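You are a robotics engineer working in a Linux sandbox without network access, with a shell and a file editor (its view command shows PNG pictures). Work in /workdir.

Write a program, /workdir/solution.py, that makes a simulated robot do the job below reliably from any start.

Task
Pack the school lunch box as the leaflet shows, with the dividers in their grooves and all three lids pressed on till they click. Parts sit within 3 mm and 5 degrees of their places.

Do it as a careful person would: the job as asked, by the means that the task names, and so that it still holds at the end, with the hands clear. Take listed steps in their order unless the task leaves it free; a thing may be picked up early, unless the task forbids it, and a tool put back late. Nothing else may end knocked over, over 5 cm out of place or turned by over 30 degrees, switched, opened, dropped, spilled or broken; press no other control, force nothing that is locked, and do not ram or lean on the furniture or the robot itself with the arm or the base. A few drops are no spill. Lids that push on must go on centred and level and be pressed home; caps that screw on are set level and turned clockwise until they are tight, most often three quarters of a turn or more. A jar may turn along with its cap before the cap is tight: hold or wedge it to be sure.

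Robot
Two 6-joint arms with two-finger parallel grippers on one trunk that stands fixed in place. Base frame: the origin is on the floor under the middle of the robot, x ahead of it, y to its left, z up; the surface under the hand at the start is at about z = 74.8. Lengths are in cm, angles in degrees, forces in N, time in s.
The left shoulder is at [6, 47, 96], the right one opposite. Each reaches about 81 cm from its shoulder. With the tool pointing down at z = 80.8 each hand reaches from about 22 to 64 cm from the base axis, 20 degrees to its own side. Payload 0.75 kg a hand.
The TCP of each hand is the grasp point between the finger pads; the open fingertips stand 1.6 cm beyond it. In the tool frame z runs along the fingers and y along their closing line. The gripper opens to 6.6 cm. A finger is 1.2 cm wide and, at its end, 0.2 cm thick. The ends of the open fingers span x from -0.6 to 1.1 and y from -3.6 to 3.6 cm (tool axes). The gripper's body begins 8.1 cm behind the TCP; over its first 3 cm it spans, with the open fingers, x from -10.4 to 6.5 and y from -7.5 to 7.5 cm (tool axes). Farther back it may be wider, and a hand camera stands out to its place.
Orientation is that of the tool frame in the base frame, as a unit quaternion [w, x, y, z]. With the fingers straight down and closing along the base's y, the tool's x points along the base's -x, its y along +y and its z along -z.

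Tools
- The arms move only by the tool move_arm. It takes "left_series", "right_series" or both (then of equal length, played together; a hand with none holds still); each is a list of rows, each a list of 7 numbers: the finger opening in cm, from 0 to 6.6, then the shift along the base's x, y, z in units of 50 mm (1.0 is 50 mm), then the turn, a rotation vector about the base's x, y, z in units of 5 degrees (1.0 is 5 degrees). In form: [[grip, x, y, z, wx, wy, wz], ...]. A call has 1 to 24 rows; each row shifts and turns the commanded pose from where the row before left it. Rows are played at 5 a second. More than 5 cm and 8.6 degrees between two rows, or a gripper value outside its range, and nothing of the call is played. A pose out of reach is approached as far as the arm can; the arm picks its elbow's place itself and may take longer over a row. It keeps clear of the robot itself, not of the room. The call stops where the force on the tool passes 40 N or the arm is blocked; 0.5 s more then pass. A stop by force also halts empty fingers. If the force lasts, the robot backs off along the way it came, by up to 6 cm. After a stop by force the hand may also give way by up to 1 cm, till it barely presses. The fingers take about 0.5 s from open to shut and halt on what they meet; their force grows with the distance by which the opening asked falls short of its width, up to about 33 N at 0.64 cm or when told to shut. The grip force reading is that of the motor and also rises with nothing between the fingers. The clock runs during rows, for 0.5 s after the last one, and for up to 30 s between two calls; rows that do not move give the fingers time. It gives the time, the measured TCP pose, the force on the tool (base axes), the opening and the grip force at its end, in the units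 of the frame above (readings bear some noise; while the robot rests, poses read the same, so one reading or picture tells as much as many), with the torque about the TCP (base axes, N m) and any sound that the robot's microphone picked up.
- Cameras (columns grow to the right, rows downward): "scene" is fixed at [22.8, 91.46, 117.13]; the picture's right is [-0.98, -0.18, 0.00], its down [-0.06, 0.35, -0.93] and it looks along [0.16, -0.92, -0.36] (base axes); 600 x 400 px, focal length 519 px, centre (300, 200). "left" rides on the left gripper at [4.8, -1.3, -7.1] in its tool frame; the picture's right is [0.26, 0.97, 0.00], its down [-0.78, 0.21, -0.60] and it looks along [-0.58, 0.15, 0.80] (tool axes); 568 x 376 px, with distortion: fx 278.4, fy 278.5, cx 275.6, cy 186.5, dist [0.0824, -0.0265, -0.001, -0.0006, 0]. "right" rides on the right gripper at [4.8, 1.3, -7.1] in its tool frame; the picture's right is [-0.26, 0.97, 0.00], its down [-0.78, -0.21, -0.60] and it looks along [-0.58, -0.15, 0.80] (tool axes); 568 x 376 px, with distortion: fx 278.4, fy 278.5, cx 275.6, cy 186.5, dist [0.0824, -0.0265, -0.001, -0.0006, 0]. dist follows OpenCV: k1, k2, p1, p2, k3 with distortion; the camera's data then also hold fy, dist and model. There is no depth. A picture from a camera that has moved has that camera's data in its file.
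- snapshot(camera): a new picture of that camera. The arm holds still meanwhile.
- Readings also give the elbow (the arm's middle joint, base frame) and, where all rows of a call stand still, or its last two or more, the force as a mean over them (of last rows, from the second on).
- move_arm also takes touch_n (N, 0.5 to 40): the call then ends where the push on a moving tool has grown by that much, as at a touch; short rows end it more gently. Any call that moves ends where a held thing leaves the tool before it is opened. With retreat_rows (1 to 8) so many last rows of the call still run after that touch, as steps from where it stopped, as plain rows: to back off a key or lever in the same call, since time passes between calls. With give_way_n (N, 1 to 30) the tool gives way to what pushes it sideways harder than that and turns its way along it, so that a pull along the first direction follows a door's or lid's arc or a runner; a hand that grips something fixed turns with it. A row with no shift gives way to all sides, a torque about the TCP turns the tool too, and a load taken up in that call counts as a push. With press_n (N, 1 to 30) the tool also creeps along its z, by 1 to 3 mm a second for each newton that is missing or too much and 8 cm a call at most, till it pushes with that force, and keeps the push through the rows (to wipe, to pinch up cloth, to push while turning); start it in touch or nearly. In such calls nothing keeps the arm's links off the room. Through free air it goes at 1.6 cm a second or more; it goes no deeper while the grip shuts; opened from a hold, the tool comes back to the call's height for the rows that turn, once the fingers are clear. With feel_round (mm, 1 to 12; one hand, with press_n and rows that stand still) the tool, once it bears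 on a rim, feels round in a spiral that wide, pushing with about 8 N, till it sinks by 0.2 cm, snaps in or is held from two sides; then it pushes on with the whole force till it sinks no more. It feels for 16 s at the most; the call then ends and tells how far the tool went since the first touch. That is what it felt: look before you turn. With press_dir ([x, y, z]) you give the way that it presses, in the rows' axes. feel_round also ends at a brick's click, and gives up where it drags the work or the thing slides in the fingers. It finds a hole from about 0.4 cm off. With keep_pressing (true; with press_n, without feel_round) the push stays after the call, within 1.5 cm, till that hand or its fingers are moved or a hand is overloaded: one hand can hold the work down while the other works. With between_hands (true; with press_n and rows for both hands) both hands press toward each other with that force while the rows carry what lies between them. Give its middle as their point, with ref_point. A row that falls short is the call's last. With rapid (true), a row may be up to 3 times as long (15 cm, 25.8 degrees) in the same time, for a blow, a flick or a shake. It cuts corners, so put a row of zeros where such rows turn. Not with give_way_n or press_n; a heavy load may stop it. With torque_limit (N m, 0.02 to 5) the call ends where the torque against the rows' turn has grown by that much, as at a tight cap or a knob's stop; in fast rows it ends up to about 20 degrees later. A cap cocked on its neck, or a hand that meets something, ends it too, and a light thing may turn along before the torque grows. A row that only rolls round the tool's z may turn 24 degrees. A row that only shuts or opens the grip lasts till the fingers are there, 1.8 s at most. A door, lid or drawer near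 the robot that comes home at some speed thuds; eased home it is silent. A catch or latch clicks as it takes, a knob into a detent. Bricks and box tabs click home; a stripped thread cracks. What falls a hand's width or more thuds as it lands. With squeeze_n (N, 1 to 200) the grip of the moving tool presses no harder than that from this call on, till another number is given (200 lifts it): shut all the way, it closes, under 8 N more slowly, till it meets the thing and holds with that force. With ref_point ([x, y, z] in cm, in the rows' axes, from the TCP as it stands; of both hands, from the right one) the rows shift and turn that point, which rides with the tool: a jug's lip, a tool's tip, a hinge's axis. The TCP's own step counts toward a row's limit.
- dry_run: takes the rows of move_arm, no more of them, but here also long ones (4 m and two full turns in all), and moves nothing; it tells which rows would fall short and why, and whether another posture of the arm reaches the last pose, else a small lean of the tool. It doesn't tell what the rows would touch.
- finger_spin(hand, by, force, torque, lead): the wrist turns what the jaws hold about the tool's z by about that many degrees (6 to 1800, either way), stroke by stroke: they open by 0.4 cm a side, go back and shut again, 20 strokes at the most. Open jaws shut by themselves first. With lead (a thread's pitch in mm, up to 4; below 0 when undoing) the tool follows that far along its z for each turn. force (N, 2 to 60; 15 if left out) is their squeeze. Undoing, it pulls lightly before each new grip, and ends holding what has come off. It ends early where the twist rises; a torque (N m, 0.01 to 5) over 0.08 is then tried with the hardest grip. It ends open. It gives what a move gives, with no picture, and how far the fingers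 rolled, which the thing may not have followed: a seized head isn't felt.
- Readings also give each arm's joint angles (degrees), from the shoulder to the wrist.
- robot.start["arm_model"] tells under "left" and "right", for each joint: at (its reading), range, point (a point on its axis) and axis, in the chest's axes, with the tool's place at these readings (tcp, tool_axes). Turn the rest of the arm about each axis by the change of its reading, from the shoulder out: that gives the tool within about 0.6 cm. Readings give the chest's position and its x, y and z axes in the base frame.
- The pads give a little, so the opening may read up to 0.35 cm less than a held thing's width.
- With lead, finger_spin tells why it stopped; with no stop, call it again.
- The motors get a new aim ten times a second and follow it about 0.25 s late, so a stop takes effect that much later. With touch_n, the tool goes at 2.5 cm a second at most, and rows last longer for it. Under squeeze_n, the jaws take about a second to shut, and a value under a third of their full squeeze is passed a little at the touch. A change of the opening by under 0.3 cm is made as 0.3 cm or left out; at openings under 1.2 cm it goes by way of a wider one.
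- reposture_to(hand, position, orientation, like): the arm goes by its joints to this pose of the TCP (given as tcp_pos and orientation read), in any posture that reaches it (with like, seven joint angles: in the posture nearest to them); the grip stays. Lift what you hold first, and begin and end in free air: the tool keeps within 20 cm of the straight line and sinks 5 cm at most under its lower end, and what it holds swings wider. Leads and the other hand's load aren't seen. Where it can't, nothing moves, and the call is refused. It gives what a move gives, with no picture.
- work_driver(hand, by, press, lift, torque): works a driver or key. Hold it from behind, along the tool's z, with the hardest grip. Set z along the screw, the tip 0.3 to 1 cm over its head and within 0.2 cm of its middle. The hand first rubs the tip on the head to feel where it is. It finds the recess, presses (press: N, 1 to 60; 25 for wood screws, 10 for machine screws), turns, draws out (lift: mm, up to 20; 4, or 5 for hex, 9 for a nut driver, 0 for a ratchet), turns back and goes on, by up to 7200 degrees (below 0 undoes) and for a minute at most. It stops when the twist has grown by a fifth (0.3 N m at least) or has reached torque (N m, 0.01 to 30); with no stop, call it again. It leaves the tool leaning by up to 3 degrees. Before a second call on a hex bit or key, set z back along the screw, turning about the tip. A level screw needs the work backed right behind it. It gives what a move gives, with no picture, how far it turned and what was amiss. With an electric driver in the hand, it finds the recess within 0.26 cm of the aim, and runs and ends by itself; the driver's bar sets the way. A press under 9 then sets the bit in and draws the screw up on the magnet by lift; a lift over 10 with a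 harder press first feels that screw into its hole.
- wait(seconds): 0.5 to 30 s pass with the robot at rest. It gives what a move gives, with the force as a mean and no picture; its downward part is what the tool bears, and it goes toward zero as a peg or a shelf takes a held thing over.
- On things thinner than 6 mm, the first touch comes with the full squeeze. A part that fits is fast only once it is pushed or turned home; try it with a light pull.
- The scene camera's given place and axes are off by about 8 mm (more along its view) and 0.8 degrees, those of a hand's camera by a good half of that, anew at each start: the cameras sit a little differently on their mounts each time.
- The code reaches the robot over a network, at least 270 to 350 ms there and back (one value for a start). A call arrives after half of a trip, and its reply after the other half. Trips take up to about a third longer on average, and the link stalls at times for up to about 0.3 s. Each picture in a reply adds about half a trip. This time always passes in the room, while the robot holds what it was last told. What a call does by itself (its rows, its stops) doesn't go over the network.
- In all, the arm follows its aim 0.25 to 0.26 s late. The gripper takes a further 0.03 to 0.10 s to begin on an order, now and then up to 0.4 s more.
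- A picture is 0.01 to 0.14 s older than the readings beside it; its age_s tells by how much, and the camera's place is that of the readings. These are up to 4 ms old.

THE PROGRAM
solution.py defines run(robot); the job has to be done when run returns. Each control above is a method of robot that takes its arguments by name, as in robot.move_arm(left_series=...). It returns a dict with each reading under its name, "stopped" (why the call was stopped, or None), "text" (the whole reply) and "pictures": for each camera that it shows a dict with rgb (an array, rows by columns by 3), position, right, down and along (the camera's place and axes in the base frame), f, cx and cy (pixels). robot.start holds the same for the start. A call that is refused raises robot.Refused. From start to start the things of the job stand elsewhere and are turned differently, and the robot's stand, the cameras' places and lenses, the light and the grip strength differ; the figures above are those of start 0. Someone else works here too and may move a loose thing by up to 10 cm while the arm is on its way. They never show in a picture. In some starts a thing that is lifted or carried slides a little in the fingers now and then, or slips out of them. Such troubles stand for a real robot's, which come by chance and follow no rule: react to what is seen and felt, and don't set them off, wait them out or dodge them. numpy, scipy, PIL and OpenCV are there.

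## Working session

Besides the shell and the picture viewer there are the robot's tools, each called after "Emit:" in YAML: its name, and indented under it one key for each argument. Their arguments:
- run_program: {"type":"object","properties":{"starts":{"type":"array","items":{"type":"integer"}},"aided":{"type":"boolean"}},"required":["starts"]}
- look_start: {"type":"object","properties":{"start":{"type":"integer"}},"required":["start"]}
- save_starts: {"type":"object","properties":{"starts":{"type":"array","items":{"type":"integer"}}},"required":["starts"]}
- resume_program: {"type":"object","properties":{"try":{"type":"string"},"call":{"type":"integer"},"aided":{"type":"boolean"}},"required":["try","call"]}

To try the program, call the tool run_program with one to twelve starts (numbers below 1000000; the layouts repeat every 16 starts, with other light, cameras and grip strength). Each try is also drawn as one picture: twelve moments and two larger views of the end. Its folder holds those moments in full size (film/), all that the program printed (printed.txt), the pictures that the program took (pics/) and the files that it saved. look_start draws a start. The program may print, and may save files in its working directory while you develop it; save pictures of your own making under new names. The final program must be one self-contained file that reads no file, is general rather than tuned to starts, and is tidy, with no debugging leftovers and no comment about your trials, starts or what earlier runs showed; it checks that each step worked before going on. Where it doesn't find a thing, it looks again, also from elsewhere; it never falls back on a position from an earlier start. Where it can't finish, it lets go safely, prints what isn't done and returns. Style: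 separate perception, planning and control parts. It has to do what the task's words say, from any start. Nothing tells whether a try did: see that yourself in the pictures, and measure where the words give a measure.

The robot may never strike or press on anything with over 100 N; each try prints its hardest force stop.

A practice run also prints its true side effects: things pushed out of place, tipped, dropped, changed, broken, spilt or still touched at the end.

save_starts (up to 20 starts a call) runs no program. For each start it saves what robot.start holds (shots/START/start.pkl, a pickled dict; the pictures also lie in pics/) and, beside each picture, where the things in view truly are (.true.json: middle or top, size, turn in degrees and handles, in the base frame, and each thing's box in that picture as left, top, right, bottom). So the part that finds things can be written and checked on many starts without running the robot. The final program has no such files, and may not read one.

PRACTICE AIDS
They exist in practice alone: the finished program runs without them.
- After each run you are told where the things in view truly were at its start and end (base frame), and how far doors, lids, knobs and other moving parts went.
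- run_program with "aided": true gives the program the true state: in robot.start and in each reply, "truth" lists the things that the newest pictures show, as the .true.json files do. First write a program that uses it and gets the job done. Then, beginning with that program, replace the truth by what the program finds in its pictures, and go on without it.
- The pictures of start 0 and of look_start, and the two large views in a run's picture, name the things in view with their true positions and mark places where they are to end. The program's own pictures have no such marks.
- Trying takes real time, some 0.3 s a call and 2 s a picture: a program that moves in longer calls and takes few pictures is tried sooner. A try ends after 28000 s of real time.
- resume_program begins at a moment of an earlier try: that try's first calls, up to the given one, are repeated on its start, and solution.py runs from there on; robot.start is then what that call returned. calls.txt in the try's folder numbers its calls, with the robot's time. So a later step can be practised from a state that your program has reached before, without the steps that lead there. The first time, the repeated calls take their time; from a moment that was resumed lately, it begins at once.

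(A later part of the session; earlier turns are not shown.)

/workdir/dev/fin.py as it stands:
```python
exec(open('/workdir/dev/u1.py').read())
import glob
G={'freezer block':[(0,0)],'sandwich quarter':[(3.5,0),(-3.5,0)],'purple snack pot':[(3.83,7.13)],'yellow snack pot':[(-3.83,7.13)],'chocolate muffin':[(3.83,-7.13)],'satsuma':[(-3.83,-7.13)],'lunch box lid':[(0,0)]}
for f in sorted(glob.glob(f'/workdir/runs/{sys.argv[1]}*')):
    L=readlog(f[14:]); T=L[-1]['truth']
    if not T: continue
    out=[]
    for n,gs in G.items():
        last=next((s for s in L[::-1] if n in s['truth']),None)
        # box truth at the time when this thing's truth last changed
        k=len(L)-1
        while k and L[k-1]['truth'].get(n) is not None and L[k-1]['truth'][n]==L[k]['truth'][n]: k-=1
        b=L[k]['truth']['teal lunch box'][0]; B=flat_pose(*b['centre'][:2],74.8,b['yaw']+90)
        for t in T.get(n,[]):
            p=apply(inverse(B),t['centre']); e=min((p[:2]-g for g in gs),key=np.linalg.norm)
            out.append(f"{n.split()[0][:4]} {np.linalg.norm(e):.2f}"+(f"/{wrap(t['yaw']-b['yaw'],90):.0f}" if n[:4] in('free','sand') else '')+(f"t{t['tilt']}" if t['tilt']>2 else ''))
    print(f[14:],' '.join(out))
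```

Emit:
run_program:
  starts: [129,130,131,133,134,136,138,139,140,143]
  aided: true

```text
start 129: the program ran to its end; ended at 1975 s after 901 calls; force stops 2, the hardest at 51 N; side effects: none; picture: runs/021_start129/film.png
truly, at the start (base frame, cm): teal lunch box middle [46.2, 13.8, 77.1], turned -90.0 degrees; long divider middle [34.7, 48.8, 78.0], turned 0.0 degrees; short divider middle [34.4, 34.6, 78.0], turned 0.0 degrees; long divider middle [39.0, 48.8, 78.0], turned 0.0 degrees; short divider middle [38.7, 34.6, 78.0], turned 0.0 degrees; freezer block middle [56.5, -10.6, 76.8], turned 0.0 degrees; sandwich quarter middle [31.6, -3.4, 77.4], turned -43.0 degrees; sandwich quarter middle [30.5, -31.3, 77.1], turned 174.0 degrees; purple snack pot middle [48.0, -6.6, 78.5], turned -90.0 degrees; yellow snack pot middle [48.0, -16.4, 78.5], turned -90.0 degrees; satsuma middle [40.6, -12.1, 78.0], turned -90.0 degrees; chocolate muffin middle [32.3, -16.7, 78.3], turned -159.0 degrees; purple pot lid middle [56.6, -26.2, 76.6], turned -90.0 degrees; yellow pot lid middle [48.1, -26.2, 76.6], turned -90.0 degrees; lunch box lid middle [51.4, 43.8, 78.5], turned -90.0 degrees; grey snack board middle [45.2, -16.4, 75.4], turned -90.0 degrees
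truly, at the end (base frame, cm): teal lunch box middle [37.2, 16.8, 77.1], turned -90.0 degrees; long divider middle [37.2, 20.6, 77.2], turned 90.0 degrees; short divider middle [37.2, 24.0, 77.2], turned 0.0 degrees; long divider middle [37.2, 13.0, 77.2], turned -90.0 degrees; short divider middle [37.2, 9.7, 77.2], turned 0.0 degrees; freezer block middle [37.2, 16.9, 76.0], turned 90.0 degrees; sandwich quarter middle [40.6, 16.9, 78.2], turned 90.0 degrees; sandwich quarter middle [33.7, 16.7, 78.2], turned 90.0 degrees; purple snack pot middle [41.0, 24.1, 77.7], turned -133.0 degrees; yellow snack pot middle [33.3, 23.9, 77.7], turned -43.0 degrees; satsuma middle [33.5, 9.7, 77.2], turned -43.0 degrees; chocolate muffin middle [41.0, 9.8, 77.5], turned -112.0 degrees; purple pot lid middle [41.0, 24.1, 80.2], turned -55.0 degrees; yellow pot lid middle [33.3, 23.9, 80.2], turned -75.0 degrees; lunch box lid middle [37.2, 16.8, 81.1], turned -90.0 degrees; white draining board middle [46.1, 43.8, 76.0], turned -90.0 degrees
The lunch box is packed and closed.

start 130: the program ran to its end; ended at 2308 s after 1024 calls; force stops 0; side effects: none; picture: runs/021_start130/film.png
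truly, at the start (base frame, cm): teal lunch box middle [51.2, 3.8, 77.1], turned -90.0 degrees; long divider middle [39.2, 40.6, 78.0], turned -2.0 degrees; short divider middle [38.6, 26.4, 78.0], turned -2.0 degrees; long divider middle [43.5, 40.4, 78.0], turned -2.0 degrees; short divider middle [42.9, 26.3, 78.0], turned -2.0 degrees; freezer block middle [62.5, -20.4, 76.8], turned 0.0 degrees; sandwich quarter middle [38.6, -23.9, 77.4], turned -31.0 degrees; sandwich quarter middle [37.8, -36.7, 77.4], turned -94.0 degrees; purple snack pot middle [54.0, -16.4, 78.5], turned -90.0 degrees; yellow snack pot middle [54.0, -26.2, 78.5], turned -90.0 degrees; satsuma middle [36.7, 4.9, 76.8], turned 58.0 degrees; chocolate muffin middle [38.6, -15.1, 78.3], turned 20.0 degrees; purple pot lid middle [62.5, -36.0, 76.6], turned -90.0 degrees; yellow pot lid middle [54.0, -36.0, 76.6], turned -90.0 degrees; lunch box lid middle [55.8, 35.1, 78.5], turned -92.0 degrees; white draining board middle [50.6, 35.2, 76.0], turned -92.0 degrees
truly, at the end (base frame, cm): teal lunch box middle [42.6, 0.6, 77.1], turned -90.0 degrees; long divider middle [42.6, -3.3, 77.2], turned -90.0 degrees; short divider middle [42.6, 7.8, 77.2], turned 1.0 degrees; long divider middle [42.6, 4.5, 77.2], turned 90.0 degrees; short divider middle [42.6, -6.5, 77.2], turned 0.0 degrees; freezer block middle [42.5, 0.6, 76.0], turned -91.0 degrees; sandwich quarter middle [46.0, 0.6, 78.2], turned -90.0 degrees; sandwich quarter middle [39.1, 0.6, 78.2], turned 90.0 degrees; purple snack pot middle [46.3, 7.8, 77.7], turned -15.0 degrees; satsuma middle [38.8, -6.5, 77.2], turned 30.0 degrees; chocolate muffin middle [46.5, -6.4, 77.5], turned 22.0 degrees; purple pot lid middle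 [46.3, 7.8, 80.2], turned -16.0 degrees; yellow pot lid middle [38.7, 7.7, 80.2], turned 1.0 degrees; lunch box lid middle [42.6, 0.6, 81.1], turned -90.0 degrees; white draining board middle [50.7, 35.2, 76.0], turned -91.0 degrees; grey snack board middle [51.2, -26.2, 75.4], turned -90.0 degrees
The lunch box is packed and closed.

start 131: the program ran to its end; ended at 1072 s after 444 calls; force stops 0; side effects: none; picture: runs/021_start131/film.png
truly, at the start (base frame, cm): teal lunch box middle [46.2, 3.8, 77.1], turned -90.0 degrees; long divider middle [34.1, 39.1, 78.0], turned -2.0 degrees; short divider middle [33.5, 24.9, 78.0], turned -2.0 degrees; long divider middle [38.4, 39.0, 78.0], turned -2.0 degrees; short divider middle [37.8, 24.8, 78.0], turned -2.0 degrees; freezer block middle [57.5, -20.4, 76.8], turned 0.0 degrees; sandwich quarter middle [35.2, -15.7, 77.4], turned -90.0 degrees; sandwich quarter middle [31.4, -41.3, 76.9], turned -99.0 degrees; purple snack pot middle [31.1, 2.3, 77.3], turned -95.0 degrees; yellow snack pot middle [49.0, -26.2, 78.5], turned -90.0 degrees; satsuma middle [41.6, -21.9, 78.0], turned -90.0 degrees; chocolate muffin middle [33.5, -23.6, 78.3], turned -140.0 degrees; purple pot lid middle [57.5, -36.0, 76.6], turned -90.0 degrees; yellow pot lid middle [49.0, -36.0, 76.6], turned -90.0 degrees; lunch box lid middle [50.7, 33.7, 78.5], turned -92.0 degrees; grey snack board middle [46.2, -26.2, 75.4], turned -90.0 degrees
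truly, at the end (base frame, cm): teal lunch box middle [37.6, -0.6, 77.1], turned -89.0 degrees; long divider middle [37.7, -4.4, 77.2], turned -89.0 degrees; short divider middle [37.4, 6.5, 77.2], turned 2.0 degrees; long divider middle [37.5, 3.2, 77.2], turned 91.0 degrees; short divider middle [37.7, -7.7, 77.2], turned 1.0 degrees; freezer block middle [37.6, -0.6, 76.0], turned -89.0 degrees; sandwich quarter middle [35.1, -15.3, 77.4], turned -71.0 degrees; sandwich quarter middle [41.2, -0.6, 78.2], turned -86.0 degrees; purple snack pot middle [49.5, -16.7, 78.5], turned -126.0 degrees; yellow snack pot middle [49.0, -26.2, 78.5], turned -90.0 degrees; satsuma middle [40.5, -35.7, 78.0], turned -107.0 degrees; chocolate muffin middle [36.4, -28.7, 78.3], turned -154.0 degrees; purple pot lid middle [57.5, -36.0, 76.6], turned -90.0 degrees; yellow pot lid middle [49.0, -36.0, 76.6], turned -90.0 degrees; lunch box lid middle [50.9, 33.7, 78.5], turned -92.0 degrees; white draining board middle [45.8, 33.8, 76.0], turned -91.0 degrees
Giving up: the sandwich can't be put in its place.
Not done: sandwich, purple pot, yellow pot, purple pot lid, yellow pot lid, muffin, satsuma, box lid.

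start 133: the program ran to its end; ended at 911 s after 449 calls; force stops 0; side effects: none; picture: runs/021_start133/film.png
truly, at the start (base frame, cm): teal lunch box middle [46.2, 3.8, 77.1], turned -90.0 degrees; long divider middle [34.7, 38.8, 78.0], turned 0.0 degrees; short divider middle [34.4, 24.6, 78.0], turned 0.0 degrees; long divider middle [39.0, 38.8, 78.0], turned 0.0 degrees; short divider middle [38.7, 24.6, 78.0], turned 0.0 degrees; freezer block middle [56.2, -20.8, 76.8], turned 3.0 degrees; sandwich quarter middle [31.0, -14.8, 77.4], turned -8.0 degrees; sandwich quarter middle [34.7, -38.1, 77.4], turned -87.0 degrees; purple snack pot middle [47.6, -17.2, 78.5], turned -87.0 degrees; yellow snack pot middle [48.0, -27.0, 78.5], turned -87.0 degrees; satsuma middle [28.7, -30.5, 77.0], turned 156.0 degrees; chocolate muffin middle [40.8, -31.6, 78.3], turned -87.0 degrees; purple pot lid middle [56.9, -36.4, 76.6], turned -87.0 degrees; yellow pot lid middle [48.4, -36.8, 76.6], turned -87.0 degrees; lunch box lid middle [51.4, 33.8, 78.5], turned -90.0 degrees; grey snack board middle [45.2, -27.1, 75.4], turned -87.0 degrees
truly, at the end (base frame, cm): teal lunch box middle [42.2, 7.1, 77.1], turned -61.0 degrees; long divider middle [40.3, 10.5, 77.2], turned 119.0 degrees; short divider middle [34.4, 24.6, 78.0], turned 0.0 degrees; long divider middle [39.8, 14.1, 77.9], turned -151.0 degrees; short divider middle [38.7, 24.6, 78.0], turned 0.0 degrees; freezer block middle [56.2, -20.8, 76.8], turned 3.0 degrees; sandwich quarter middle [31.0, -14.8, 77.4], turned -8.0 degrees; sandwich quarter middle [34.7, -38.1, 77.4], turned -87.0 degrees; purple snack pot middle [47.6, -17.2, 78.5], turned -87.0 degrees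; yellow snack pot middle [48.0, -27.0, 78.5], turned -87.0 degrees; satsuma middle [28.7, -30.5, 77.0], turned 156.0 degrees; chocolate muffin middle [40.8, -31.6, 78.3], turned -87.0 degrees; purple pot lid middle [56.9, -36.4, 76.6], turned -87.0 degrees; yellow pot lid middle [48.4, -36.8, 76.6], turned -87.0 degrees; lunch box lid middle [51.4, 33.8, 78.5], turned -90.0 degrees; white draining board middle [46.2, 33.9, 76.0], turned -90.0 degrees
Giving up: the long divider can't be put in its place.
While standing back, the long divider slipped out of the fingers.
Not done: long divider, short divider, short divider, freezer block, sandwich, sandwich, purple pot, yellow pot, purple pot lid, yellow pot lid, muffin, satsuma, box lid.

start 134: the program ran to its end; ended at 2020 s after 929 calls; force stops 0; side effects: none; picture: runs/021_start134/film.png
truly, at the start (base frame, cm): teal lunch box middle [46.2, 3.8, 77.1], turned -90.0 degrees; long divider middle [33.8, 41.2, 78.0], turned 3.0 degrees; short divider middle [34.2, 27.0, 78.0], turned 3.0 degrees; long divider middle [38.1, 41.4, 78.0], turned 3.0 degrees; short divider middle [38.5, 27.2, 78.0], turned 3.0 degrees; freezer block middle [57.5, -20.4, 76.8], turned 0.0 degrees; sandwich quarter middle [33.4, -12.9, 77.4], turned 52.0 degrees; sandwich quarter middle [32.7, -39.5, 77.4], turned 34.0 degrees; purple snack pot middle [49.0, -16.4, 78.5], turned -90.0 degrees; yellow snack pot middle [49.0, -26.2, 78.5], turned -90.0 degrees; satsuma middle [33.7, -23.9, 78.0], turned -122.0 degrees; chocolate muffin middle [41.6, -30.5, 78.3], turned -90.0 degrees; purple pot lid middle [57.5, -36.0, 76.6], turned -90.0 degrees; yellow pot lid middle [49.0, -36.0, 76.6], turned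 -90.0 degrees; lunch box lid middle [50.8, 37.0, 78.5], turned -87.0 degrees; white draining board middle [45.6, 36.8, 76.0], turned -87.0 degrees
truly, at the end (base frame, cm): teal lunch box middle [37.5, 4.4, 77.1], turned -89.0 degrees; long divider middle [37.6, 0.5, 77.2], turned -89.0 degrees; short divider middle [37.3, 11.6, 77.2], turned 1.0 degrees; long divider middle [37.4, 8.3, 77.2], turned 91.0 degrees; short divider middle [37.6, -2.7, 77.2], turned 1.0 degrees; freezer block middle [37.5, 4.4, 76.0], turned -89.0 degrees; sandwich quarter middle [41.1, 4.4, 78.2], turned 91.0 degrees; sandwich quarter middle [34.0, 4.3, 78.2], turned -88.0 degrees; purple snack pot middle [41.1, 11.5, 77.7], turned -24.0 degrees; satsuma middle [33.8, -2.8, 77.2], turned -118.0 degrees; chocolate muffin middle [41.6, -2.6, 77.5], turned -73.0 degrees; purple pot lid middle [41.1, 11.6, 80.3], turned 2.0 degrees; yellow pot lid middle [33.6, 11.3, 80.2], turned 107.0 degrees; lunch box lid middle [37.5, 4.4, 81.1], turned -89.0 degrees; white draining board middle [45.5, 36.8, 76.0], turned -87.0 degrees; grey snack board middle [46.2, -26.2, 75.4], turned -90.0 degrees
The lunch box is packed and closed.

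start 136: the program ran to its end; ended at 2106 s after 874 calls; force stops 0; side effects: none; picture: runs/021_start136/film.png
truly, at the start (base frame, cm): teal lunch box middle [46.2, 3.8, 77.1], turned -90.0 degrees; long divider middle [34.7, 38.8, 78.0], turned 0.0 degrees; short divider middle [34.4, 24.6, 78.0], turned 0.0 degrees; long divider middle [39.0, 38.8, 78.0], turned 0.0 degrees; short divider middle [38.7, 24.6, 78.0], turned 0.0 degrees; freezer block middle [57.5, -20.4, 76.8], turned 0.0 degrees; sandwich quarter middle [35.2, -15.7, 77.4], turned -90.0 degrees; sandwich quarter middle [30.2, -40.2, 77.0], turned 4.0 degrees; purple snack pot middle [30.4, -1.8, 77.3], turned 75.0 degrees; yellow snack pot middle [49.0, -26.2, 78.5], turned -90.0 degrees; satsuma middle [41.6, -21.9, 78.0], turned -90.0 degrees; chocolate muffin middle [41.6, -30.5, 78.3], turned -90.0 degrees; purple pot lid middle [57.5, -36.0, 76.6], turned -90.0 degrees; yellow pot lid middle [32.5, -25.0, 76.6], turned 17.0 degrees; lunch box lid middle [51.4, 33.8, 78.5], turned -90.0 degrees; grey snack board middle [46.2, -26.2, 75.4], turned -90.0 degrees
truly, at the end (base frame, cm): teal lunch box middle [37.0, -0.6, 77.1], turned -90.0 degrees; long divider middle [37.0, -4.5, 77.2], turned -90.0 degrees; short divider middle [37.0, 6.6, 77.2], turned 0.0 degrees; long divider middle [37.0, 3.3, 77.2], turned 90.0 degrees; short divider middle [37.0, -7.7, 77.2], turned 0.0 degrees; freezer block middle [36.9, -0.7, 76.0], turned -89.0 degrees; sandwich quarter middle [40.5, -0.6, 78.2], turned 90.0 degrees; sandwich quarter middle [33.6, -0.6, 78.2], turned 90.0 degrees; purple snack pot middle [40.8, 6.5, 77.7], turned 44.0 degrees; satsuma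 middle [33.3, -7.7, 77.2], turned -75.0 degrees; chocolate muffin middle [40.8, -7.7, 77.5], turned -61.0 degrees; purple pot lid middle [40.8, 6.5, 80.2], turned 4.0 degrees; yellow pot lid middle [33.2, 6.5, 80.3], turned -14.0 degrees; lunch box lid middle [37.0, -0.6, 81.1], turned -90.0 degrees; white draining board middle [46.2, 33.8, 76.0], turned -90.0 degrees; grey snack board middle [46.2, -26.2, 75.4], turned -90.0 degrees
The lunch box is packed and closed.

start 138: the program ran to its end; ended at 2035 s after 884 calls; force stops 0; side effects: none; picture: runs/021_start138/film.png
truly, at the start (base frame, cm): teal lunch box middle [51.2, -6.2, 77.1], turned -90.0 degrees; long divider middle [39.7, 28.8, 78.0], turned 0.0 degrees; short divider middle [39.4, 14.6, 78.0], turned 0.0 degrees; long divider middle [44.0, 28.8, 78.0], turned 0.0 degrees; short divider middle [43.7, 14.6, 78.0], turned 0.0 degrees; freezer block middle [62.5, -30.4, 76.8], turned 0.0 degrees; sandwich quarter middle [37.8, -17.0, 76.2], turned -172.0 degrees; sandwich quarter middle [37.4, -51.1, 77.0], turned 90.0 degrees; purple snack pot middle [38.0, -25.0, 78.5], turned 78.0 degrees; yellow snack pot middle [54.0, -36.2, 78.5], turned -90.0 degrees; satsuma middle [46.6, -31.9, 78.0], turned -90.0 degrees; chocolate muffin middle [46.6, -40.5, 78.3], turned -90.0 degrees; purple pot lid middle [38.2, -35.6, 76.6], turned 169.0 degrees; yellow pot lid middle [54.0, -46.0, 76.6], turned -90.0 degrees; lunch box lid middle [56.4, 23.8, 78.5], turned -90.0 degrees; grey snack board middle [51.2, -36.2, 75.4], turned -90.0 degrees
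truly, at the end (base frame, cm): teal lunch box middle [42.5, -2.7, 77.1], turned -90.0 degrees; long divider middle [42.5, -6.5, 77.2], turned -90.0 degrees; short divider middle [42.5, 4.5, 77.2], turned 0.0 degrees; long divider middle [42.5, 1.2, 77.2], turned 90.0 degrees; short divider middle [42.5, -9.8, 77.2], turned 0.0 degrees; freezer block middle [42.4, -2.6, 76.0], turned -90.0 degrees; sandwich quarter middle [46.0, -2.6, 78.2], turned 90.0 degrees; sandwich quarter middle [39.0, -2.6, 78.2], turned 90.0 degrees; purple snack pot middle [46.3, 4.5, 77.7], turned 154.0 degrees; yellow snack pot middle [38.8, 4.5, 77.7], turned -15.0 degrees; satsuma middle [38.7, -9.7, 77.2], turned -60.0 degrees; chocolate muffin middle [46.3, -9.7, 77.5], turned -61.0 degrees; purple pot lid middle [46.3, 4.5, 80.2], turned -86.0 degrees; yellow pot lid middle [38.8, 4.5, 80.2], turned 1.0 degrees; lunch box lid middle [42.5, -2.7, 81.1], turned -90.0 degrees; grey snack board middle [51.2, -36.2, 75.4], turned -90.0 degrees
The lunch box is packed and closed.

start 139: the program ran to its end; ended at 1998 s after 870 calls; force stops 0; side effects: none; picture: runs/021_start139/film.png
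truly, at the start (base frame, cm): teal lunch box middle [51.2, -1.2, 77.1], turned -90.0 degrees; long divider middle [39.7, 33.8, 78.0], turned 0.0 degrees; short divider middle [39.4, 19.6, 78.0], turned 0.0 degrees; long divider middle [44.0, 33.8, 78.0], turned 0.0 degrees; short divider middle [43.7, 19.6, 78.0], turned 0.0 degrees; freezer block middle [61.9, -25.4, 76.8], turned -3.0 degrees; sandwich quarter middle [38.0, -19.3, 77.4], turned -38.0 degrees; sandwich quarter middle [37.0, -45.0, 77.0], turned 177.0 degrees; purple snack pot middle [53.5, -21.0, 78.5], turned -93.0 degrees; yellow snack pot middle [53.1, -30.8, 78.5], turned -93.0 degrees; satsuma middle [35.5, -9.3, 76.8], turned -63.0 degrees; chocolate muffin middle [35.9, -30.5, 78.3], turned -130.0 degrees; purple pot lid middle [61.2, -40.9, 76.6], turned -93.0 degrees; yellow pot lid middle [52.7, -40.6, 76.6], turned -93.0 degrees; lunch box lid middle [56.4, 28.8, 78.5], turned -90.0 degrees; grey snack board middle [50.3, -30.6, 75.4], turned -93.0 degrees
truly, at the end (base frame, cm): teal lunch box middle [42.0, 0.0, 77.1], turned -91.0 degrees; long divider middle [41.9, -3.9, 77.2], turned -91.0 degrees; short divider middle [42.2, 7.1, 77.2], turned 0.0 degrees; long divider middle [42.1, 3.8, 77.2], turned 89.0 degrees; short divider middle [41.9, -7.2, 77.2], turned 0.0 degrees; freezer block middle [42.0, -0.1, 76.0], turned -91.0 degrees; sandwich quarter middle [38.6, 0.1, 78.2], turned -90.0 degrees; sandwich quarter middle [45.6, 0.0, 78.2], turned -91.0 degrees; purple snack pot middle [45.9, 7.2, 77.7], turned -32.0 degrees; satsuma middle [38.2, -7.2, 77.2], turned -63.0 degrees; chocolate muffin middle [45.9, -7.2, 77.5], turned -84.0 degrees; purple pot lid middle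 [45.9, 7.2, 80.2], turned -3.0 degrees; yellow pot lid middle [38.4, 7.1, 80.2], turned -2.0 degrees; lunch box lid middle [42.0, 0.0, 81.1], turned -91.0 degrees; grey snack board middle [50.3, -30.6, 75.4], turned -93.0 degrees; white draining board middle [51.2, 28.8, 76.0], turned -90.0 degrees
The lunch box is packed and closed.

start 140: the program ran to its end; ended at 4849 s after 2145 calls; force stops 0; side effects: none; picture: runs/021_start140/film.png
truly, at the start (base frame, cm): teal lunch box middle [56.2, 8.8, 77.1], turned -90.0 degrees; long divider middle [44.7, 43.8, 78.0], turned 0.0 degrees; short divider middle [44.4, 29.6, 78.0], turned 0.0 degrees; long divider middle [49.0, 43.8, 78.0], turned 0.0 degrees; short divider middle [48.7, 29.6, 78.0], turned 0.0 degrees; freezer block middle [67.5, -15.4, 76.8], turned 0.0 degrees; sandwich quarter middle [43.1, -1.9, 76.2], turned -20.0 degrees; sandwich quarter middle [43.7, -36.3, 77.1], turned 61.0 degrees; purple snack pot middle [59.0, -11.4, 78.5], turned -90.0 degrees; yellow snack pot middle [59.0, -21.2, 78.5], turned -90.0 degrees; satsuma middle [51.6, -16.9, 78.0], turned -90.0 degrees; chocolate muffin middle [42.9, -21.3, 78.3], turned 106.0 degrees; purple pot lid middle [67.5, -31.0, 76.6], turned -90.0 degrees; yellow pot lid middle [59.0, -31.0, 76.6], turned -90.0 degrees; lunch box lid middle [61.4, 38.8, 78.5], turned -90.0 degrees; white draining board middle [56.2, 38.8, 76.0], turned -90.0 degrees
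truly, at the end (base frame, cm): teal lunch box middle [50.5, 12.6, 77.1], turned -91.0 degrees; long divider middle [50.5, 8.8, 77.2], turned -91.0 degrees; short divider middle [50.6, 19.8, 77.2], turned 0.0 degrees; long divider middle [50.6, 16.4, 77.2], turned 89.0 degrees; short divider middle [50.5, 5.5, 77.2], turned -1.0 degrees; sandwich quarter middle [46.9, 12.7, 78.2], turned 90.0 degrees; sandwich quarter middle [53.6, 12.7, 78.2], turned -90.0 degrees; satsuma middle [46.7, 5.7, 77.2], turned -107.0 degrees; chocolate muffin middle [54.1, 5.5, 77.5], turned 137.0 degrees; purple pot lid middle [54.2, 19.7, 80.2], turned -59.0 degrees; yellow pot lid middle [46.6, 19.7, 80.2], turned -15.0 degrees; lunch box lid middle [50.5, 12.6, 81.2], turned -91.0 degrees; white draining board middle [56.4, 38.8, 76.0], turned -90.0 degrees; grey snack board middle [56.2, -21.2, 75.4], turned -90.0 degrees
Giving up: the box lid isn't to be seen.
Not done: box lid.

start 143: the program ran to its end; ended at 1918 s after 813 calls; force stops 0; side effects: none; picture: runs/021_start143/film.png
truly, at the start (base frame, cm): teal lunch box middle [46.2, -6.2, 77.1], turned -90.0 degrees; long divider middle [34.7, 28.8, 78.0], turned 0.0 degrees; short divider middle [34.4, 14.6, 78.0], turned 0.0 degrees; long divider middle [39.0, 28.8, 78.0], turned 0.0 degrees; short divider middle [38.7, 14.6, 78.0], turned 0.0 degrees; freezer block middle [56.9, -30.6, 76.8], turned -1.0 degrees; sandwich quarter middle [34.6, -25.6, 77.4], turned -91.0 degrees; sandwich quarter middle [31.0, -50.7, 77.2], turned 134.0 degrees; purple snack pot middle [30.5, -2.4, 77.3], turned -99.0 degrees; yellow snack pot middle [48.3, -36.3, 78.5], turned -91.0 degrees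; satsuma middle [30.2, -16.7, 76.8], turned -120.0 degrees; chocolate muffin middle [40.8, -40.5, 78.3], turned -91.0 degrees; purple pot lid middle [56.7, -46.2, 76.6], turned -91.0 degrees; yellow pot lid middle [33.9, -35.7, 76.6], turned -179.0 degrees; lunch box lid middle [51.4, 23.8, 78.5], turned -90.0 degrees; grey snack board middle [45.5, -36.2, 75.4], turned -91.0 degrees
truly, at the end (base frame, cm): teal lunch box middle [37.2, -2.6, 77.1], turned -90.0 degrees; long divider middle [37.2, -6.5, 77.2], turned -90.0 degrees; short divider middle [37.2, 4.5, 77.2], turned 0.0 degrees; long divider middle [37.2, 1.2, 77.2], turned 90.0 degrees; short divider middle [37.2, -9.8, 77.2], turned 0.0 degrees; freezer block middle [37.1, -2.7, 76.0], turned -90.0 degrees; sandwich quarter middle [40.6, -2.6, 78.2], turned -90.0 degrees; sandwich quarter middle [33.8, -2.6, 78.2], turned 90.0 degrees; purple snack pot middle [41.1, 4.5, 77.7], turned -70.0 degrees; satsuma middle [33.5, -9.8, 77.2], turned -119.0 degrees; chocolate muffin middle [41.0, -9.7, 77.5], turned -47.0 degrees; purple pot lid middle [41.1, 4.5, 80.2], turned -59.0 degrees; yellow pot lid middle [33.4, 4.5, 80.2], turned 161.0 degrees; lunch box lid middle [37.2, -2.6, 81.1], turned -90.0 degrees; grey snack board middle [45.5, -36.2, 75.4], turned -91.0 degrees; white draining board middle [46.3, 23.8, 76.0], turned -90.0 degrees
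The lunch box is packed and closed.
```

```bash
cd /workdir && cat dev/sum.sh dev/nt.sh; python3 dev/fin.py 021; grep -n "PRINT\|!!" runs/021_start131/notes.txt | cut -c1-200 | head -60
```

```text
#!/bin/bash
# summary of a batch
for d in /workdir/runs/$1_*; do echo "== ${d##*/} $(grep END $d/notes.txt | cut -c1-60)"; grep -E "PRINT|found|REPLY|Traceback|Error|anchor" $d/notes.txt | grep -v "heard: snap" | cut -c1-${2:-170} | awk '{k=$0; $1="";$2=""; if(c[$0]++<2) print k}' | head -${3:-14}; done
#!/bin/bash
# nt.sh run from to : notes without routine tracking lines
awk -v a=$2 -v b=$3 '$1>=a && $1<=b' /workdir/runs/$1/notes.txt | grep -v "servo\|  go \| True [0-9]*/\| None [0-9]*/\|  grip .* 0 -> 0.0\|^ *[0-9]* *[0-9]* DONE" | sed 's/the commanded pose is now the measured one//; s/  */ /g' | cut -c1-${4:-170}
021_start129 free 0.10/0 sand 0.14/0 sand 0.10/0 purp 0.17 yell 0.08 choc 0.13 sats 0.13 lunc 0.00
021_start130 free 0.10/-1 sand 0.10/0 sand 0.00/0 purp 0.15 yell 0.08 choc 0.15 sats 0.04 lunc 0.00
021_start131 free 0.00/-1 sand 14.67/18 sand 0.12/3 purp 27.64 yell 37.72 choc 21.66 sats 28.68 lunc 36.47
021_start133 free 26.55/3 sand 21.97/-8 sand 42.66/3 purp 28.23 yell 38.35 choc 29.74 sats 30.42t22 lunc 30.45
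021_start134 free 0.00/0 sand 0.12/0 sand 0.04/1 purp 0.14 yell 0.17 choc 0.16 sats 0.01 lunc 0.00
021_start136 free 0.14/1 sand 0.00/0 sand 0.10/0 purp 0.04 yell 0.04 choc 0.04 sats 0.13 lunc 0.00
021_start138 free 0.14/0 sand 0.10/0 sand 0.10/0 purp 0.08 yell 0.15 choc 0.13 sats 0.13 lunc 0.00
021_start139 free 0.10/0 sand 0.11/1 sand 0.12/0 purp 0.15 yell 0.14 choc 0.20 sats 0.21 lunc 0.00
021_start140 free 0.60/2 sand 0.11/1 sand 0.43/1 purp 0.07 yell 0.22 choc 0.14 sats 0.22 lunc 0.00
021_start143 free 0.14/0 sand 0.10/0 sand 0.10/0 purp 0.08 yell 0.04 choc 0.04 sats 0.15 lunc 0.00
97: 146   559 !! slot_in Trouble('the short divider missed its grooves')
98: 146   559 PRINT Going on after a mishap: the short divider missed its grooves.
179: 255   929 !! set_down Trouble('the sandwich slipped out of the fingers')
180: 255   929 PRINT Going on after a mishap: the sandwich slipped out of the fingers.
195: 288  1038 PRINT Going on after a mishap: the sandwich can't be reached.
196: 288  1038 PRINT Going on after a mishap: the sandwich is in the way and can't be set aside.
197: 288  1038 PRINT Going on after a mishap: the sandwich is in the way and can't be set aside.
198: 288  1038 PRINT Going on after a mishap: the sandwich is in the way and can't be set aside.
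199: 288  1038 PRINT Going on after a mishap: the sandwich is in the way and can't be set aside.
200: 288  1038 PRINT Going on after a mishap: the sandwich is in the way and can't be set aside.
201: 288  1038 PRINT Going on after a mishap: the sandwich is in the way and can't be set aside.
202: 288  1038 PRINT Going on after a mishap: the sandwich is in the way and can't be set aside.
203: 288  1038 PRINT Going on after a mishap: the sandwich is in the way and can't be set aside.
204: 288  1038 PRINT Going on after a mishap: the sandwich is in the way and can't be set aside.
205: 288  1038 PRINT Going on after a mishap: the sandwich is in the way and can't be set aside.
206: 288  1038 PRINT Going on after a mishap: the sandwich is in the way and can't be set aside.
207: 288  1038 PRINT Going on after a mishap: the sandwich is in the way and can't be set aside.
208: 288  1038 PRINT Going on after a mishap: the sandwich is in the way and can't be set aside.
209: 288  1038 PRINT Going on after a mishap: the sandwich is in the way and can't be set aside.
210: 288  1038 PRINT Going on after a mishap: the sandwich is in the way and can't be set aside.
211: 288  1038 PRINT Going on after a mishap: the sandwich is in the way and can't be set aside.
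212: 288  1038 PRINT Going on after a mishap: the sandwich is in the way and can't be set aside.
213: 288  1038 PRINT Going on after a mishap: the sandwich can't be reached.
214: 288  1038 PRINT Going on after a mishap: the sandwich is in the way and can't be set aside.
215: 288  1038 PRINT Going on after a mishap: the sandwich is in the way and can't be set aside.
216: 288  1038 PRINT Giving up: the sandwich can't be put in its place.
217: 289  1072 PRINT Not done: sandwich, purple pot, yellow pot, purple pot lid, yellow pot lid, muffin, satsuma, box lid.
```

```bash
cd /workdir && sed -n 320,365p src/i_skills.py; grep -n "PRINT\|!!" runs/021_start133/notes.txt | cut -c1-200 | head -40
```

```text
            if max(np.abs(miss[:2]).max(), abs(miss[2]) / 3, np.abs(miss[3:]).max() * lever) < tolerance * 1.15 ** attempt:
                return
            if np.linalg.norm(miss[:2]) > 1.5:
                break
            self.mover.go(arm, goal.pose @ offset @ inverse(thing.local), 0.5)
        raise Trouble(f"the {thing.kind.name} can't be lined up with its place")

    def carry(self, arm, goal, offset):
        """Take the held thing to a pose in a goal's frame, where the other hand can watch it."""
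        thing, box = arm.hand.held, self.scene.box
        for attempt in range(4):
            tool = goal.pose @ offset @ inverse(thing.local)
            if not within_reach(arm.side, tool):
                break
            self.mover.travel(arm, shifted(tool, Z * max(self.mover.cruising_height(arm, tool) - tool[2, 3], 0)))
            sights = [apply(goal.pose @ offset, thing.kind.wire)] + [apply(box.pose, BOX.wire)] * (thing.kind is BOX_LID)
            watcher = goal.base and self.post(arm, np.vstack(sights)[::10])
            sightings = box.sightings
            self.watch(arm, watcher)
            tool = goal.pose @ offset @ inverse(thing.local)
            if goal.base and box.sightings == sightings and not attempt:
                self.inspect(box)
            elif np.linalg.norm((tool - arm.pose)[:2, 3]) < 1.5:
                self.mover.go(arm, tool)
                return watcher
        raise Trouble(f"the {thing.kind.name} can't be brought to its place")

    def let_go(self, arm, goal, fall):
        """Open the fingers a little and draw them up; the thing is then believed at its goal's height."""
        thing, grip = arm.hand.held, GRIPS[arm.hand.held.kind]
        off = step_of(inverse(goal.pose) @ thing.pose) * [1, 1, 0, 0, 0, 1]
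        arm.set_grip(min(grip.release, arm.hand.opening + 1.3), 5)
        arm.hand.held = None
        slack = 0.14 + 0.1 * fall
        self.scene.belief.reset(thing, goal.base, goal.local @ nudge(off), [slack, slack, 0.06, 0.7, 0.7, 1 + fall])
        self.mover.go(arm, shifted(arm.pose, Z * 3.0), 0.7)
        self.mover.rise(arm)

    def set_down(self, arm, goal, over):
        """Lower the held thing from a height over its goal as far as the fingers fit, and let go."""
        thing, grip = arm.hand.held, GRIPS[arm.hand.held.kind]
        watcher = self.carry(arm, goal, pose(Z * over))
        if goal.base:
            self.servo(arm, goal, pose(Z * over), 0.1 if thing.kind in LIDS else 0.15, watcher)
        fall = min(Obstacles(self.scene).drop(goal.pose @ inverse(thing.local), grip.release), over)
        if goal.base and fall + 0.6 < over and thing.kind not in LIDS:
44:  79   330 !! slot_in Trouble('the long divider missed its grooves')
45:  79   330 PRINT Going on after a mishap: the long divider missed its grooves.
55:  85   352 !! slot_in Trouble('the long divider missed its grooves')
56:  85   352 PRINT Going on after a mishap: the long divider missed its grooves.
66:  91   374 !! slot_in Trouble('the long divider missed its grooves')
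67:  91   374 PRINT Going on after a mishap: the long divider missed its grooves.
79:  98   400 !! slot_in Trouble('the long divider missed its grooves')
80:  98   400 PRINT Going on after a mishap: the long divider missed its grooves.
92: 105   426 !! slot_in Trouble('the long divider missed its grooves')
93: 105   426 PRINT Going on after a mishap: the long divider missed its grooves.
103: 111   448 !! slot_in Trouble('the long divider missed its grooves')
104: 111   448 PRINT Going on after a mishap: the long divider missed its grooves.
114: 117   470 !! slot_in Trouble('the long divider missed its grooves')
115: 117   470 PRINT Going on after a mishap: the long divider missed its grooves.
127: 124   496 !! slot_in Trouble('the long divider missed its grooves')
128: 124   496 PRINT Going on after a mishap: the long divider missed its grooves.
140: 131   521 !! slot_in Trouble('the long divider missed its grooves')
141: 131   521 PRINT Going on after a mishap: the long divider missed its grooves.
153: 138   547 !! slot_in Trouble('the long divider missed its grooves')
154: 138   547 PRINT Going on after a mishap: the long divider missed its grooves.
166: 145   573 !! slot_in Trouble('the long divider missed its grooves')
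167: 145   573 PRINT Going on after a mishap: the long divider missed its grooves.
180: 153   601 !! slot_in Trouble('the long divider missed its grooves')
181: 153   601 PRINT Going on after a mishap: the long divider missed its grooves.
191: 159   624 !! slot_in Trouble('the long divider missed its grooves')
192: 159   624 PRINT Going on after a mishap: the long divider missed its grooves.
202: 165   646 !! slot_in Trouble('the long divider missed its grooves')
203: 165   646 PRINT Going on after a mishap: the long divider missed its grooves.
213: 171   668 !! slot_in Trouble('the long divider missed its grooves')
214: 171   668 PRINT Going on after a mishap: the long divider missed its grooves.
226: 178   694 !! slot_in Trouble('the long divider missed its grooves')
227: 178   694 PRINT Going on after a mishap: the long divider missed its grooves.
237: 184   716 !! slot_in Trouble('the long divider missed its grooves')
238: 184   716 PRINT Going on after a mishap: the long divider missed its grooves.
248: 190   738 !! slot_in Trouble('the long divider missed its grooves')
249: 190   738 PRINT Going on after a mishap: the long divider missed its grooves.
263: 198   768 !! slot_in Trouble('the long divider missed its grooves')
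264: 198   768 PRINT Going on after a mishap: the long divider missed its grooves.
274: 204   790 !! slot_in Trouble('the long divider missed its grooves')
275: 204   790 PRINT Going on after a mishap: the long divider missed its grooves.
```

```bash
cd /workdir && sed -n 1,128p runs/021_start133/notes.txt | sed 's/  */ /g' | cut -c1-190; tail -22 runs/021_start133/notes.txt | sed 's/  */ /g' | cut -c1-190; ls runs/021_start133/pics | wc -l
```

```text
 3 10 #0 adopt lunch box m1.04 [45.93 3.22 74.8 ] y1 t0 [46.2, 3.8, 77.1]
 3 10 calibrate left
 7 26 fingers True [-0.07 -0.1 0.13 0.3 -0.17 -0.02]
 8 31 offsets [-0.03 -0.04 -0.31 -0.8 2.68 -0.16] w0.99 true [46.2, 3.8] 0 est [45.36 3.54] -0.2
 8 31 calibrate right
 13 51 fingers True [-0.24 0.34 0.78 -0.12 0. -0.02]
 14 57 offsets [ 1.05 0.24 -0.69 -2.12 -0.83 0.15] w0.99 true [46.2, 3.8] 0 est [46.18 4.25] 0.8
 20 85 mat [45.5 34. ] 0 1.59
 20 85 mat [ 46. -26.5] 0 0.94
 20 85 mats True edges 27.0 63.5 [[46.2, 33.8, 76.0], [45.2, -27.1, 75.4]]
 24 144 found 21 [('satsuma', 3, '[ 0.27 -0.18 0.37]', 15, 22)]
 24 144 drag P[36. 2.15 74.8 ]
 31 168 grip left 0 -> 0.65 26.8
 38 191 INSPECT lunch box true [36.4, 2.0] 0 est [36.3 2.16] 0.7
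 38 191 take long divider <left c0.7 at[-1.84 0. ] y0 l5 t0,0>
 40 198 #25 adopt long divider m1.04 [33.87 39.07 76. ] y-89 t0 [34.7, 38.8, 78.0]
 45 211 grip left 0 -> 0.19 26.8
 46 214 #27 l long divider True 70/70 v0.49 true [-1.5 36.9 5.3] foot 3.2 y0 t0 est [-1.71 36.96 5.31] y-89.8 t0.5
 46 214 slot_in left goal[0. 3.6 0.33]
 51 232 #28 l long divider True 70/70 v0.49 true [ 0.1 3.9 11.1] foot 8.3 y90 t5 est [ 0.04 3.71 11.04] y0.3 t5.5
 51 232 #29 r long divider True 77/78 v1.21 true [ 0.1 3.9 11.1] foot 8.3 y90 t5 est [ 0.04 3.71 11.07] y0.3 t5.4
 52 236 #30 l long divider True 70/70 v0.49 true [0.1 3.8 8. ] foot 5.3 y90 t5 est [0.07 3.61 8. ] y0.0 t5.2
 52 236 #31 r long divider True 74/75 v1.21 true [0.1 3.8 8. ] foot 5.3 y90 t5 est [0.06 3.62 8.02] y0.0 t5.2
 52 236 servo [-0.02 0.02 0.13 0.25 0.22 0.02]
 55 248 #32 l long divider True 71/71 v0.49 true [0. 3.9 5. ] foot 3.0 y90 t0 est [-0.04 3.63 5.08] y-0.1 t0.3
 55 248 #33 r long divider True 63/64 v1.05 true [0. 3.9 5.1] foot 3.0 y90 t0 est [-0.03 3.67 5.08] y0.0 t0.3
 55 248 ends [-0.03 0.06 2.68 -0.03 0.06 2.72] true [0. 3.9 5.1] foot 3.0 y90 t0 est [-0.03 3.67 5.08] y0.0 t0.3
 56 253 LETGO long divider fall 0.00 true [0. 3.8 2.5] foot 0.4 y90 t0 est [-0. 3.66 2.51] y0.1 t0.4
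 63 274 INSPECT long divider true [0. 3.8 2.4] foot 0.4 y90 t0 est [0.05 3.58 2.42] y0.0 t0.2
 63 274 DONE long divider true [0. 3.8 2.4] foot 0.4 y90 t0 est [-0. 3.6 2.38] y0.0 t0.0
 63 274 take long divider <left c2.9 at[2.12 0. ] y180 l20 t0,0>
 65 281 #37 adopt long divider m1.05 [38.19 39.21 76. ] y-89 t0 [39.0, 38.8, 78.0]
 70 294 grip left 0 -> 0.19 26.4
 71 297 #39 l long divider True 82/82 v0.58 true [ 2.3 36.7 5.1] foot 3.0 y0 t1 est [ 2.08 36.76 5.27] y-89.5 t1.2
 71 297 slot_in left goal[ 0. -3.6 0.33]
 75 314 #40 l long divider None 44/78 v0.56 
 75 314 #41 r long divider False 14/92 v1.28 
 76 319 #42 l long divider None 42/76 v0.54 
 76 319 #43 r long divider False 14/87 v1.28 
 76 319 servo [-0.03 -0.01 -0.08 -0.4 -0.38 0.11]
 79 330 #44 l long divider None 34/75 v0.52 
 79 330 #45 r long divider False 26/84 v1.24 
 79 330 ends [-0.56 0.21 3.86 -0.56 0.06 4.1 ] true [-0.23 -3.9 4.5 ] foot 0.3 y-90 t17 est [ 0.59 -3.77 6.36] y-179.4 t1.4
 79 330 !! slot_in Trouble('the long divider missed its grooves')
 79 330 PRINT Going on after a mishap: the long divider missed its grooves.
 79 330 slot_in left goal[ 0. -3.6 0.33]
 81 337 #46 l long divider False 28/76 v0.54 
 81 337 #47 r long divider False 13/91 v1.28 
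 82 341 #48 l long divider False 28/75 v0.53 
 82 341 #49 r long divider False 11/88 v1.29 
 82 341 servo [-0.08 -0.05 -0.25 -0.2 -0.04 0.05]
 85 352 #50 l long divider None 34/75 v0.52 
 85 352 #51 r long divider False 23/86 v1.25 
 85 352 ends [-0.16 0.21 3.96 -0.16 0.45 4.13] true [-0.7 -4.2 4.6] foot 0.3 y-91 t18 est [ 0.19 -3.97 6.43] y179.1 t1.4
 85 352 !! slot_in Trouble('the long divider missed its grooves')
 85 352 PRINT Going on after a mishap: the long divider missed its grooves.
 85 352 slot_in left goal[ 0. -3.6 0.33]
 87 359 #52 l long divider False 28/76 v0.54 
 87 359 #53 r long divider False 12/90 v1.27 
 88 363 #54 l long divider False 27/75 v0.53 
 88 363 #55 r long divider False 11/86 v1.26 
 88 363 servo [ 0.04 0.04 -0.11 -0.29 -0.29 0.11]
 91 374 #56 l long divider False 34/76 v0.53 
 91 374 #57 r long divider False 26/85 v1.24 
 91 374 ends [-0.15 0.05 3.93 -0.15 0.2 4.12] true [-0.7 -4. 4.6] foot 0.3 y-91 t18 est [ 0.17 -3.77 6.41] y179.4 t1.5
 91 374 !! slot_in Trouble('the long divider missed its grooves')
 91 374 PRINT Going on after a mishap: the long divider missed its grooves.
 91 374 slot_in left goal[ 0. -3.6 0.33]
 93 381 #58 l long divider False 26/75 v0.53 
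 93 381 #59 r long divider False 12/89 v1.26 
 94 385 #60 l long divider False 27/76 v0.54 
 94 385 #61 r long divider False 13/87 v1.27 
 95 389 #62 l long divider False 28/75 v0.53 
 95 389 #63 r long divider False 12/86 v1.26 
 95 389 servo [ 0.06 0.06 0.01 -0.02 -0.18 0.15]
 98 400 #64 l long divider None 34/75 v0.52 
 98 400 #65 r long divider False 26/84 v1.24 
 98 400 ends [-0.59 0.12 3.81 -0.59 0.1 4.03] true [-0.3 -4. 4.5] foot 0.3 y-89 t17 est [ 0.62 -3.75 6.3 ] y-179.9 t1.5
 98 400 !! slot_in Trouble('the long divider missed its grooves')
 98 400 PRINT Going on after a mishap: the long divider missed its grooves.
 98 400 slot_in left goal[ 0. -3.6 0.33]
 100 407 #66 l long divider False 27/75 v0.53 
 100 407 #67 r long divider False 13/92 v1.30 
 101 411 #68 l long divider False 29/76 v0.54 
 101 411 #69 r long divider False 11/86 v1.27 
 102 414 #70 l long divider False 28/76 v0.54 
 102 414 #71 r long divider False 13/86 v1.27 
 102 414 servo [ 0.03 0.02 -0.32 -0.13 -0.21 0.12]
 105 426 #72 l long divider False 32/76 v0.54 
 105 426 #73 r long divider False 23/85 v1.25 
 105 426 ends [-0.58 0.11 3.83 -0.58 0.02 4.02] true [-0.2 -3.9 4.5] foot 0.3 y-90 t17 est [ 0.61 -3.7 6.3 ] y-179.7 t1.1
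 105 426 !! slot_in Trouble('the long divider missed its grooves')
 105 426 PRINT Going on after a mishap: the long divider missed its grooves.
 105 426 slot_in left goal[ 0. -3.6 0.33]
 107 432 #74 l long divider False 29/76 v0.54 
 107 432 #75 r long divider False 13/90 v1.27 
 108 436 #76 l long divider False 27/74 v0.53 
 108 436 #77 r long divider False 9/87 v1.27 
 108 436 servo [ 0.01 -0.03 -0.05 -0.26 -0.2 0.23]
 111 448 #78 l long divider False 30/76 v0.54 
 111 448 #79 r long divider False 24/84 v1.23 
 111 448 ends [-0.58 0.05 3.81 -0.57 0.02 3.99] true [-0.2 -3.8 4.5] foot 0.3 y-90 t17 est [ 0.6 -3.67 6.28] y-179.9 t1.2
 111 448 !! slot_in Trouble('the long divider missed its grooves')
 111 448 PRINT Going on after a mishap: the long divider missed its grooves.
 111 448 slot_in left goal[ 0. -3.6 0.33]
 113 454 #80 l long divider False 28/75 v0.53 
 113 454 #81 r long divider False 15/91 v1.27 
 114 458 #82 l long divider False 29/76 v0.54 
 114 458 #83 r long divider False 14/86 v1.26 
 114 458 servo [-0. -0.03 0.01 -0.13 -0.2 0.21]
 117 470 #84 l long divider False 34/75 v0.53 
 117 470 #85 r long divider False 20/84 v1.23 
 117 470 ends [-0.55 0.09 3.81 -0.55 0.1 4.01] true [-0.3 -4. 4.5] foot 0.3 y-90 t17 est [ 0.58 -3.73 6.29] y180.0 t1.3
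 117 470 !! slot_in Trouble('the long divider missed its grooves')
 117 470 PRINT Going on after a mishap: the long divider missed its grooves.
 117 470 slot_in left goal[ 0. -3.6 0.33]
 119 476 #86 l long divider False 28/75 v0.54 
 119 476 #87 r long divider False 11/90 v1.27 
 120 480 #88 l long divider False 28/76 v0.54 
 120 480 #89 r long divider False 12/88 v1.29 
 121 484 #90 l long divider False 27/75 v0.53 
 121 484 #91 r long divider False 12/87 v1.27 
 121 484 servo [ 0.02 0. 0.18 -0.04 -0.08 0.05]
 124 496 #92 l long divider False 30/76 v0.54 
 124 496 #93 r long divider False 21/84 v1.23 
 124 496 ends [-0.61 0.01 3.8 -0.61 0. 3.95] true [-0.2 -3.8 4.5] foot 0.3 y-90 t17 est [ 0.63 -3.64 6.26] y-180.0 t1.0
 124 496 !! slot_in Trouble('the long divider missed its grooves')
 124 496 PRINT Going on after a mishap: the long divider missed its grooves.
 227 875 #204 l long divider False 27/75 v0.54 
 227 875 #205 r long divider False 12/86 v1.26 
 228 878 #206 l long divider False 29/76 v0.54 
 228 878 #207 r long divider False 11/87 v1.28 
 229 882 #208 l long divider False 29/75 v0.53 
 229 882 #209 r long divider False 14/87 v1.27 
 229 882 servo [-0.02 0.04 0.1 0.01 -0. 0.07]
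 232 894 #210 l long divider None 34/75 v0.52 
 232 894 #211 r long divider False 20/83 v1.24 
 232 894 ends [-0.59 0.09 3.95 -0.59 0.12 4.14] true [-0.27 -3.9 4.5 ] foot 0.3 y-89 t17 est [ 0.62 -3.74 6.42] y179.9 t1.4
 232 894 !! slot_in Trouble('the long divider missed its grooves')
 232 894 PRINT Going on after a mishap: the long divider missed its grooves.
 232 894 PRINT Giving up: the long divider can't be put in its place.
 232 894 put_back left
 232 894 set_down left goal[38.21 39.13 75.99] 2.0
 234 902 REPLY stopped in row 10 (left hand): the held thing left the tool; the commanded pose is now the measured one
 234 902 !! set_down Trouble('the long divider slipped out of the fingers')
 234 902 !! put_back Trouble('the long divider slipped out of the fingers')
 234 902 PRINT While standing back, the long divider slipped out of the fingers.
 234 902 anchor
 237 911 PRINT Not done: long divider, short divider, short divider, freezer block, sandwich, sandwich, purple pot, yellow pot, purple pot lid, yellow pot lid, muffin, satsuma, box lid.
 237 911 END real 1423 cpu 89 pictures 212 MB 197
430
```

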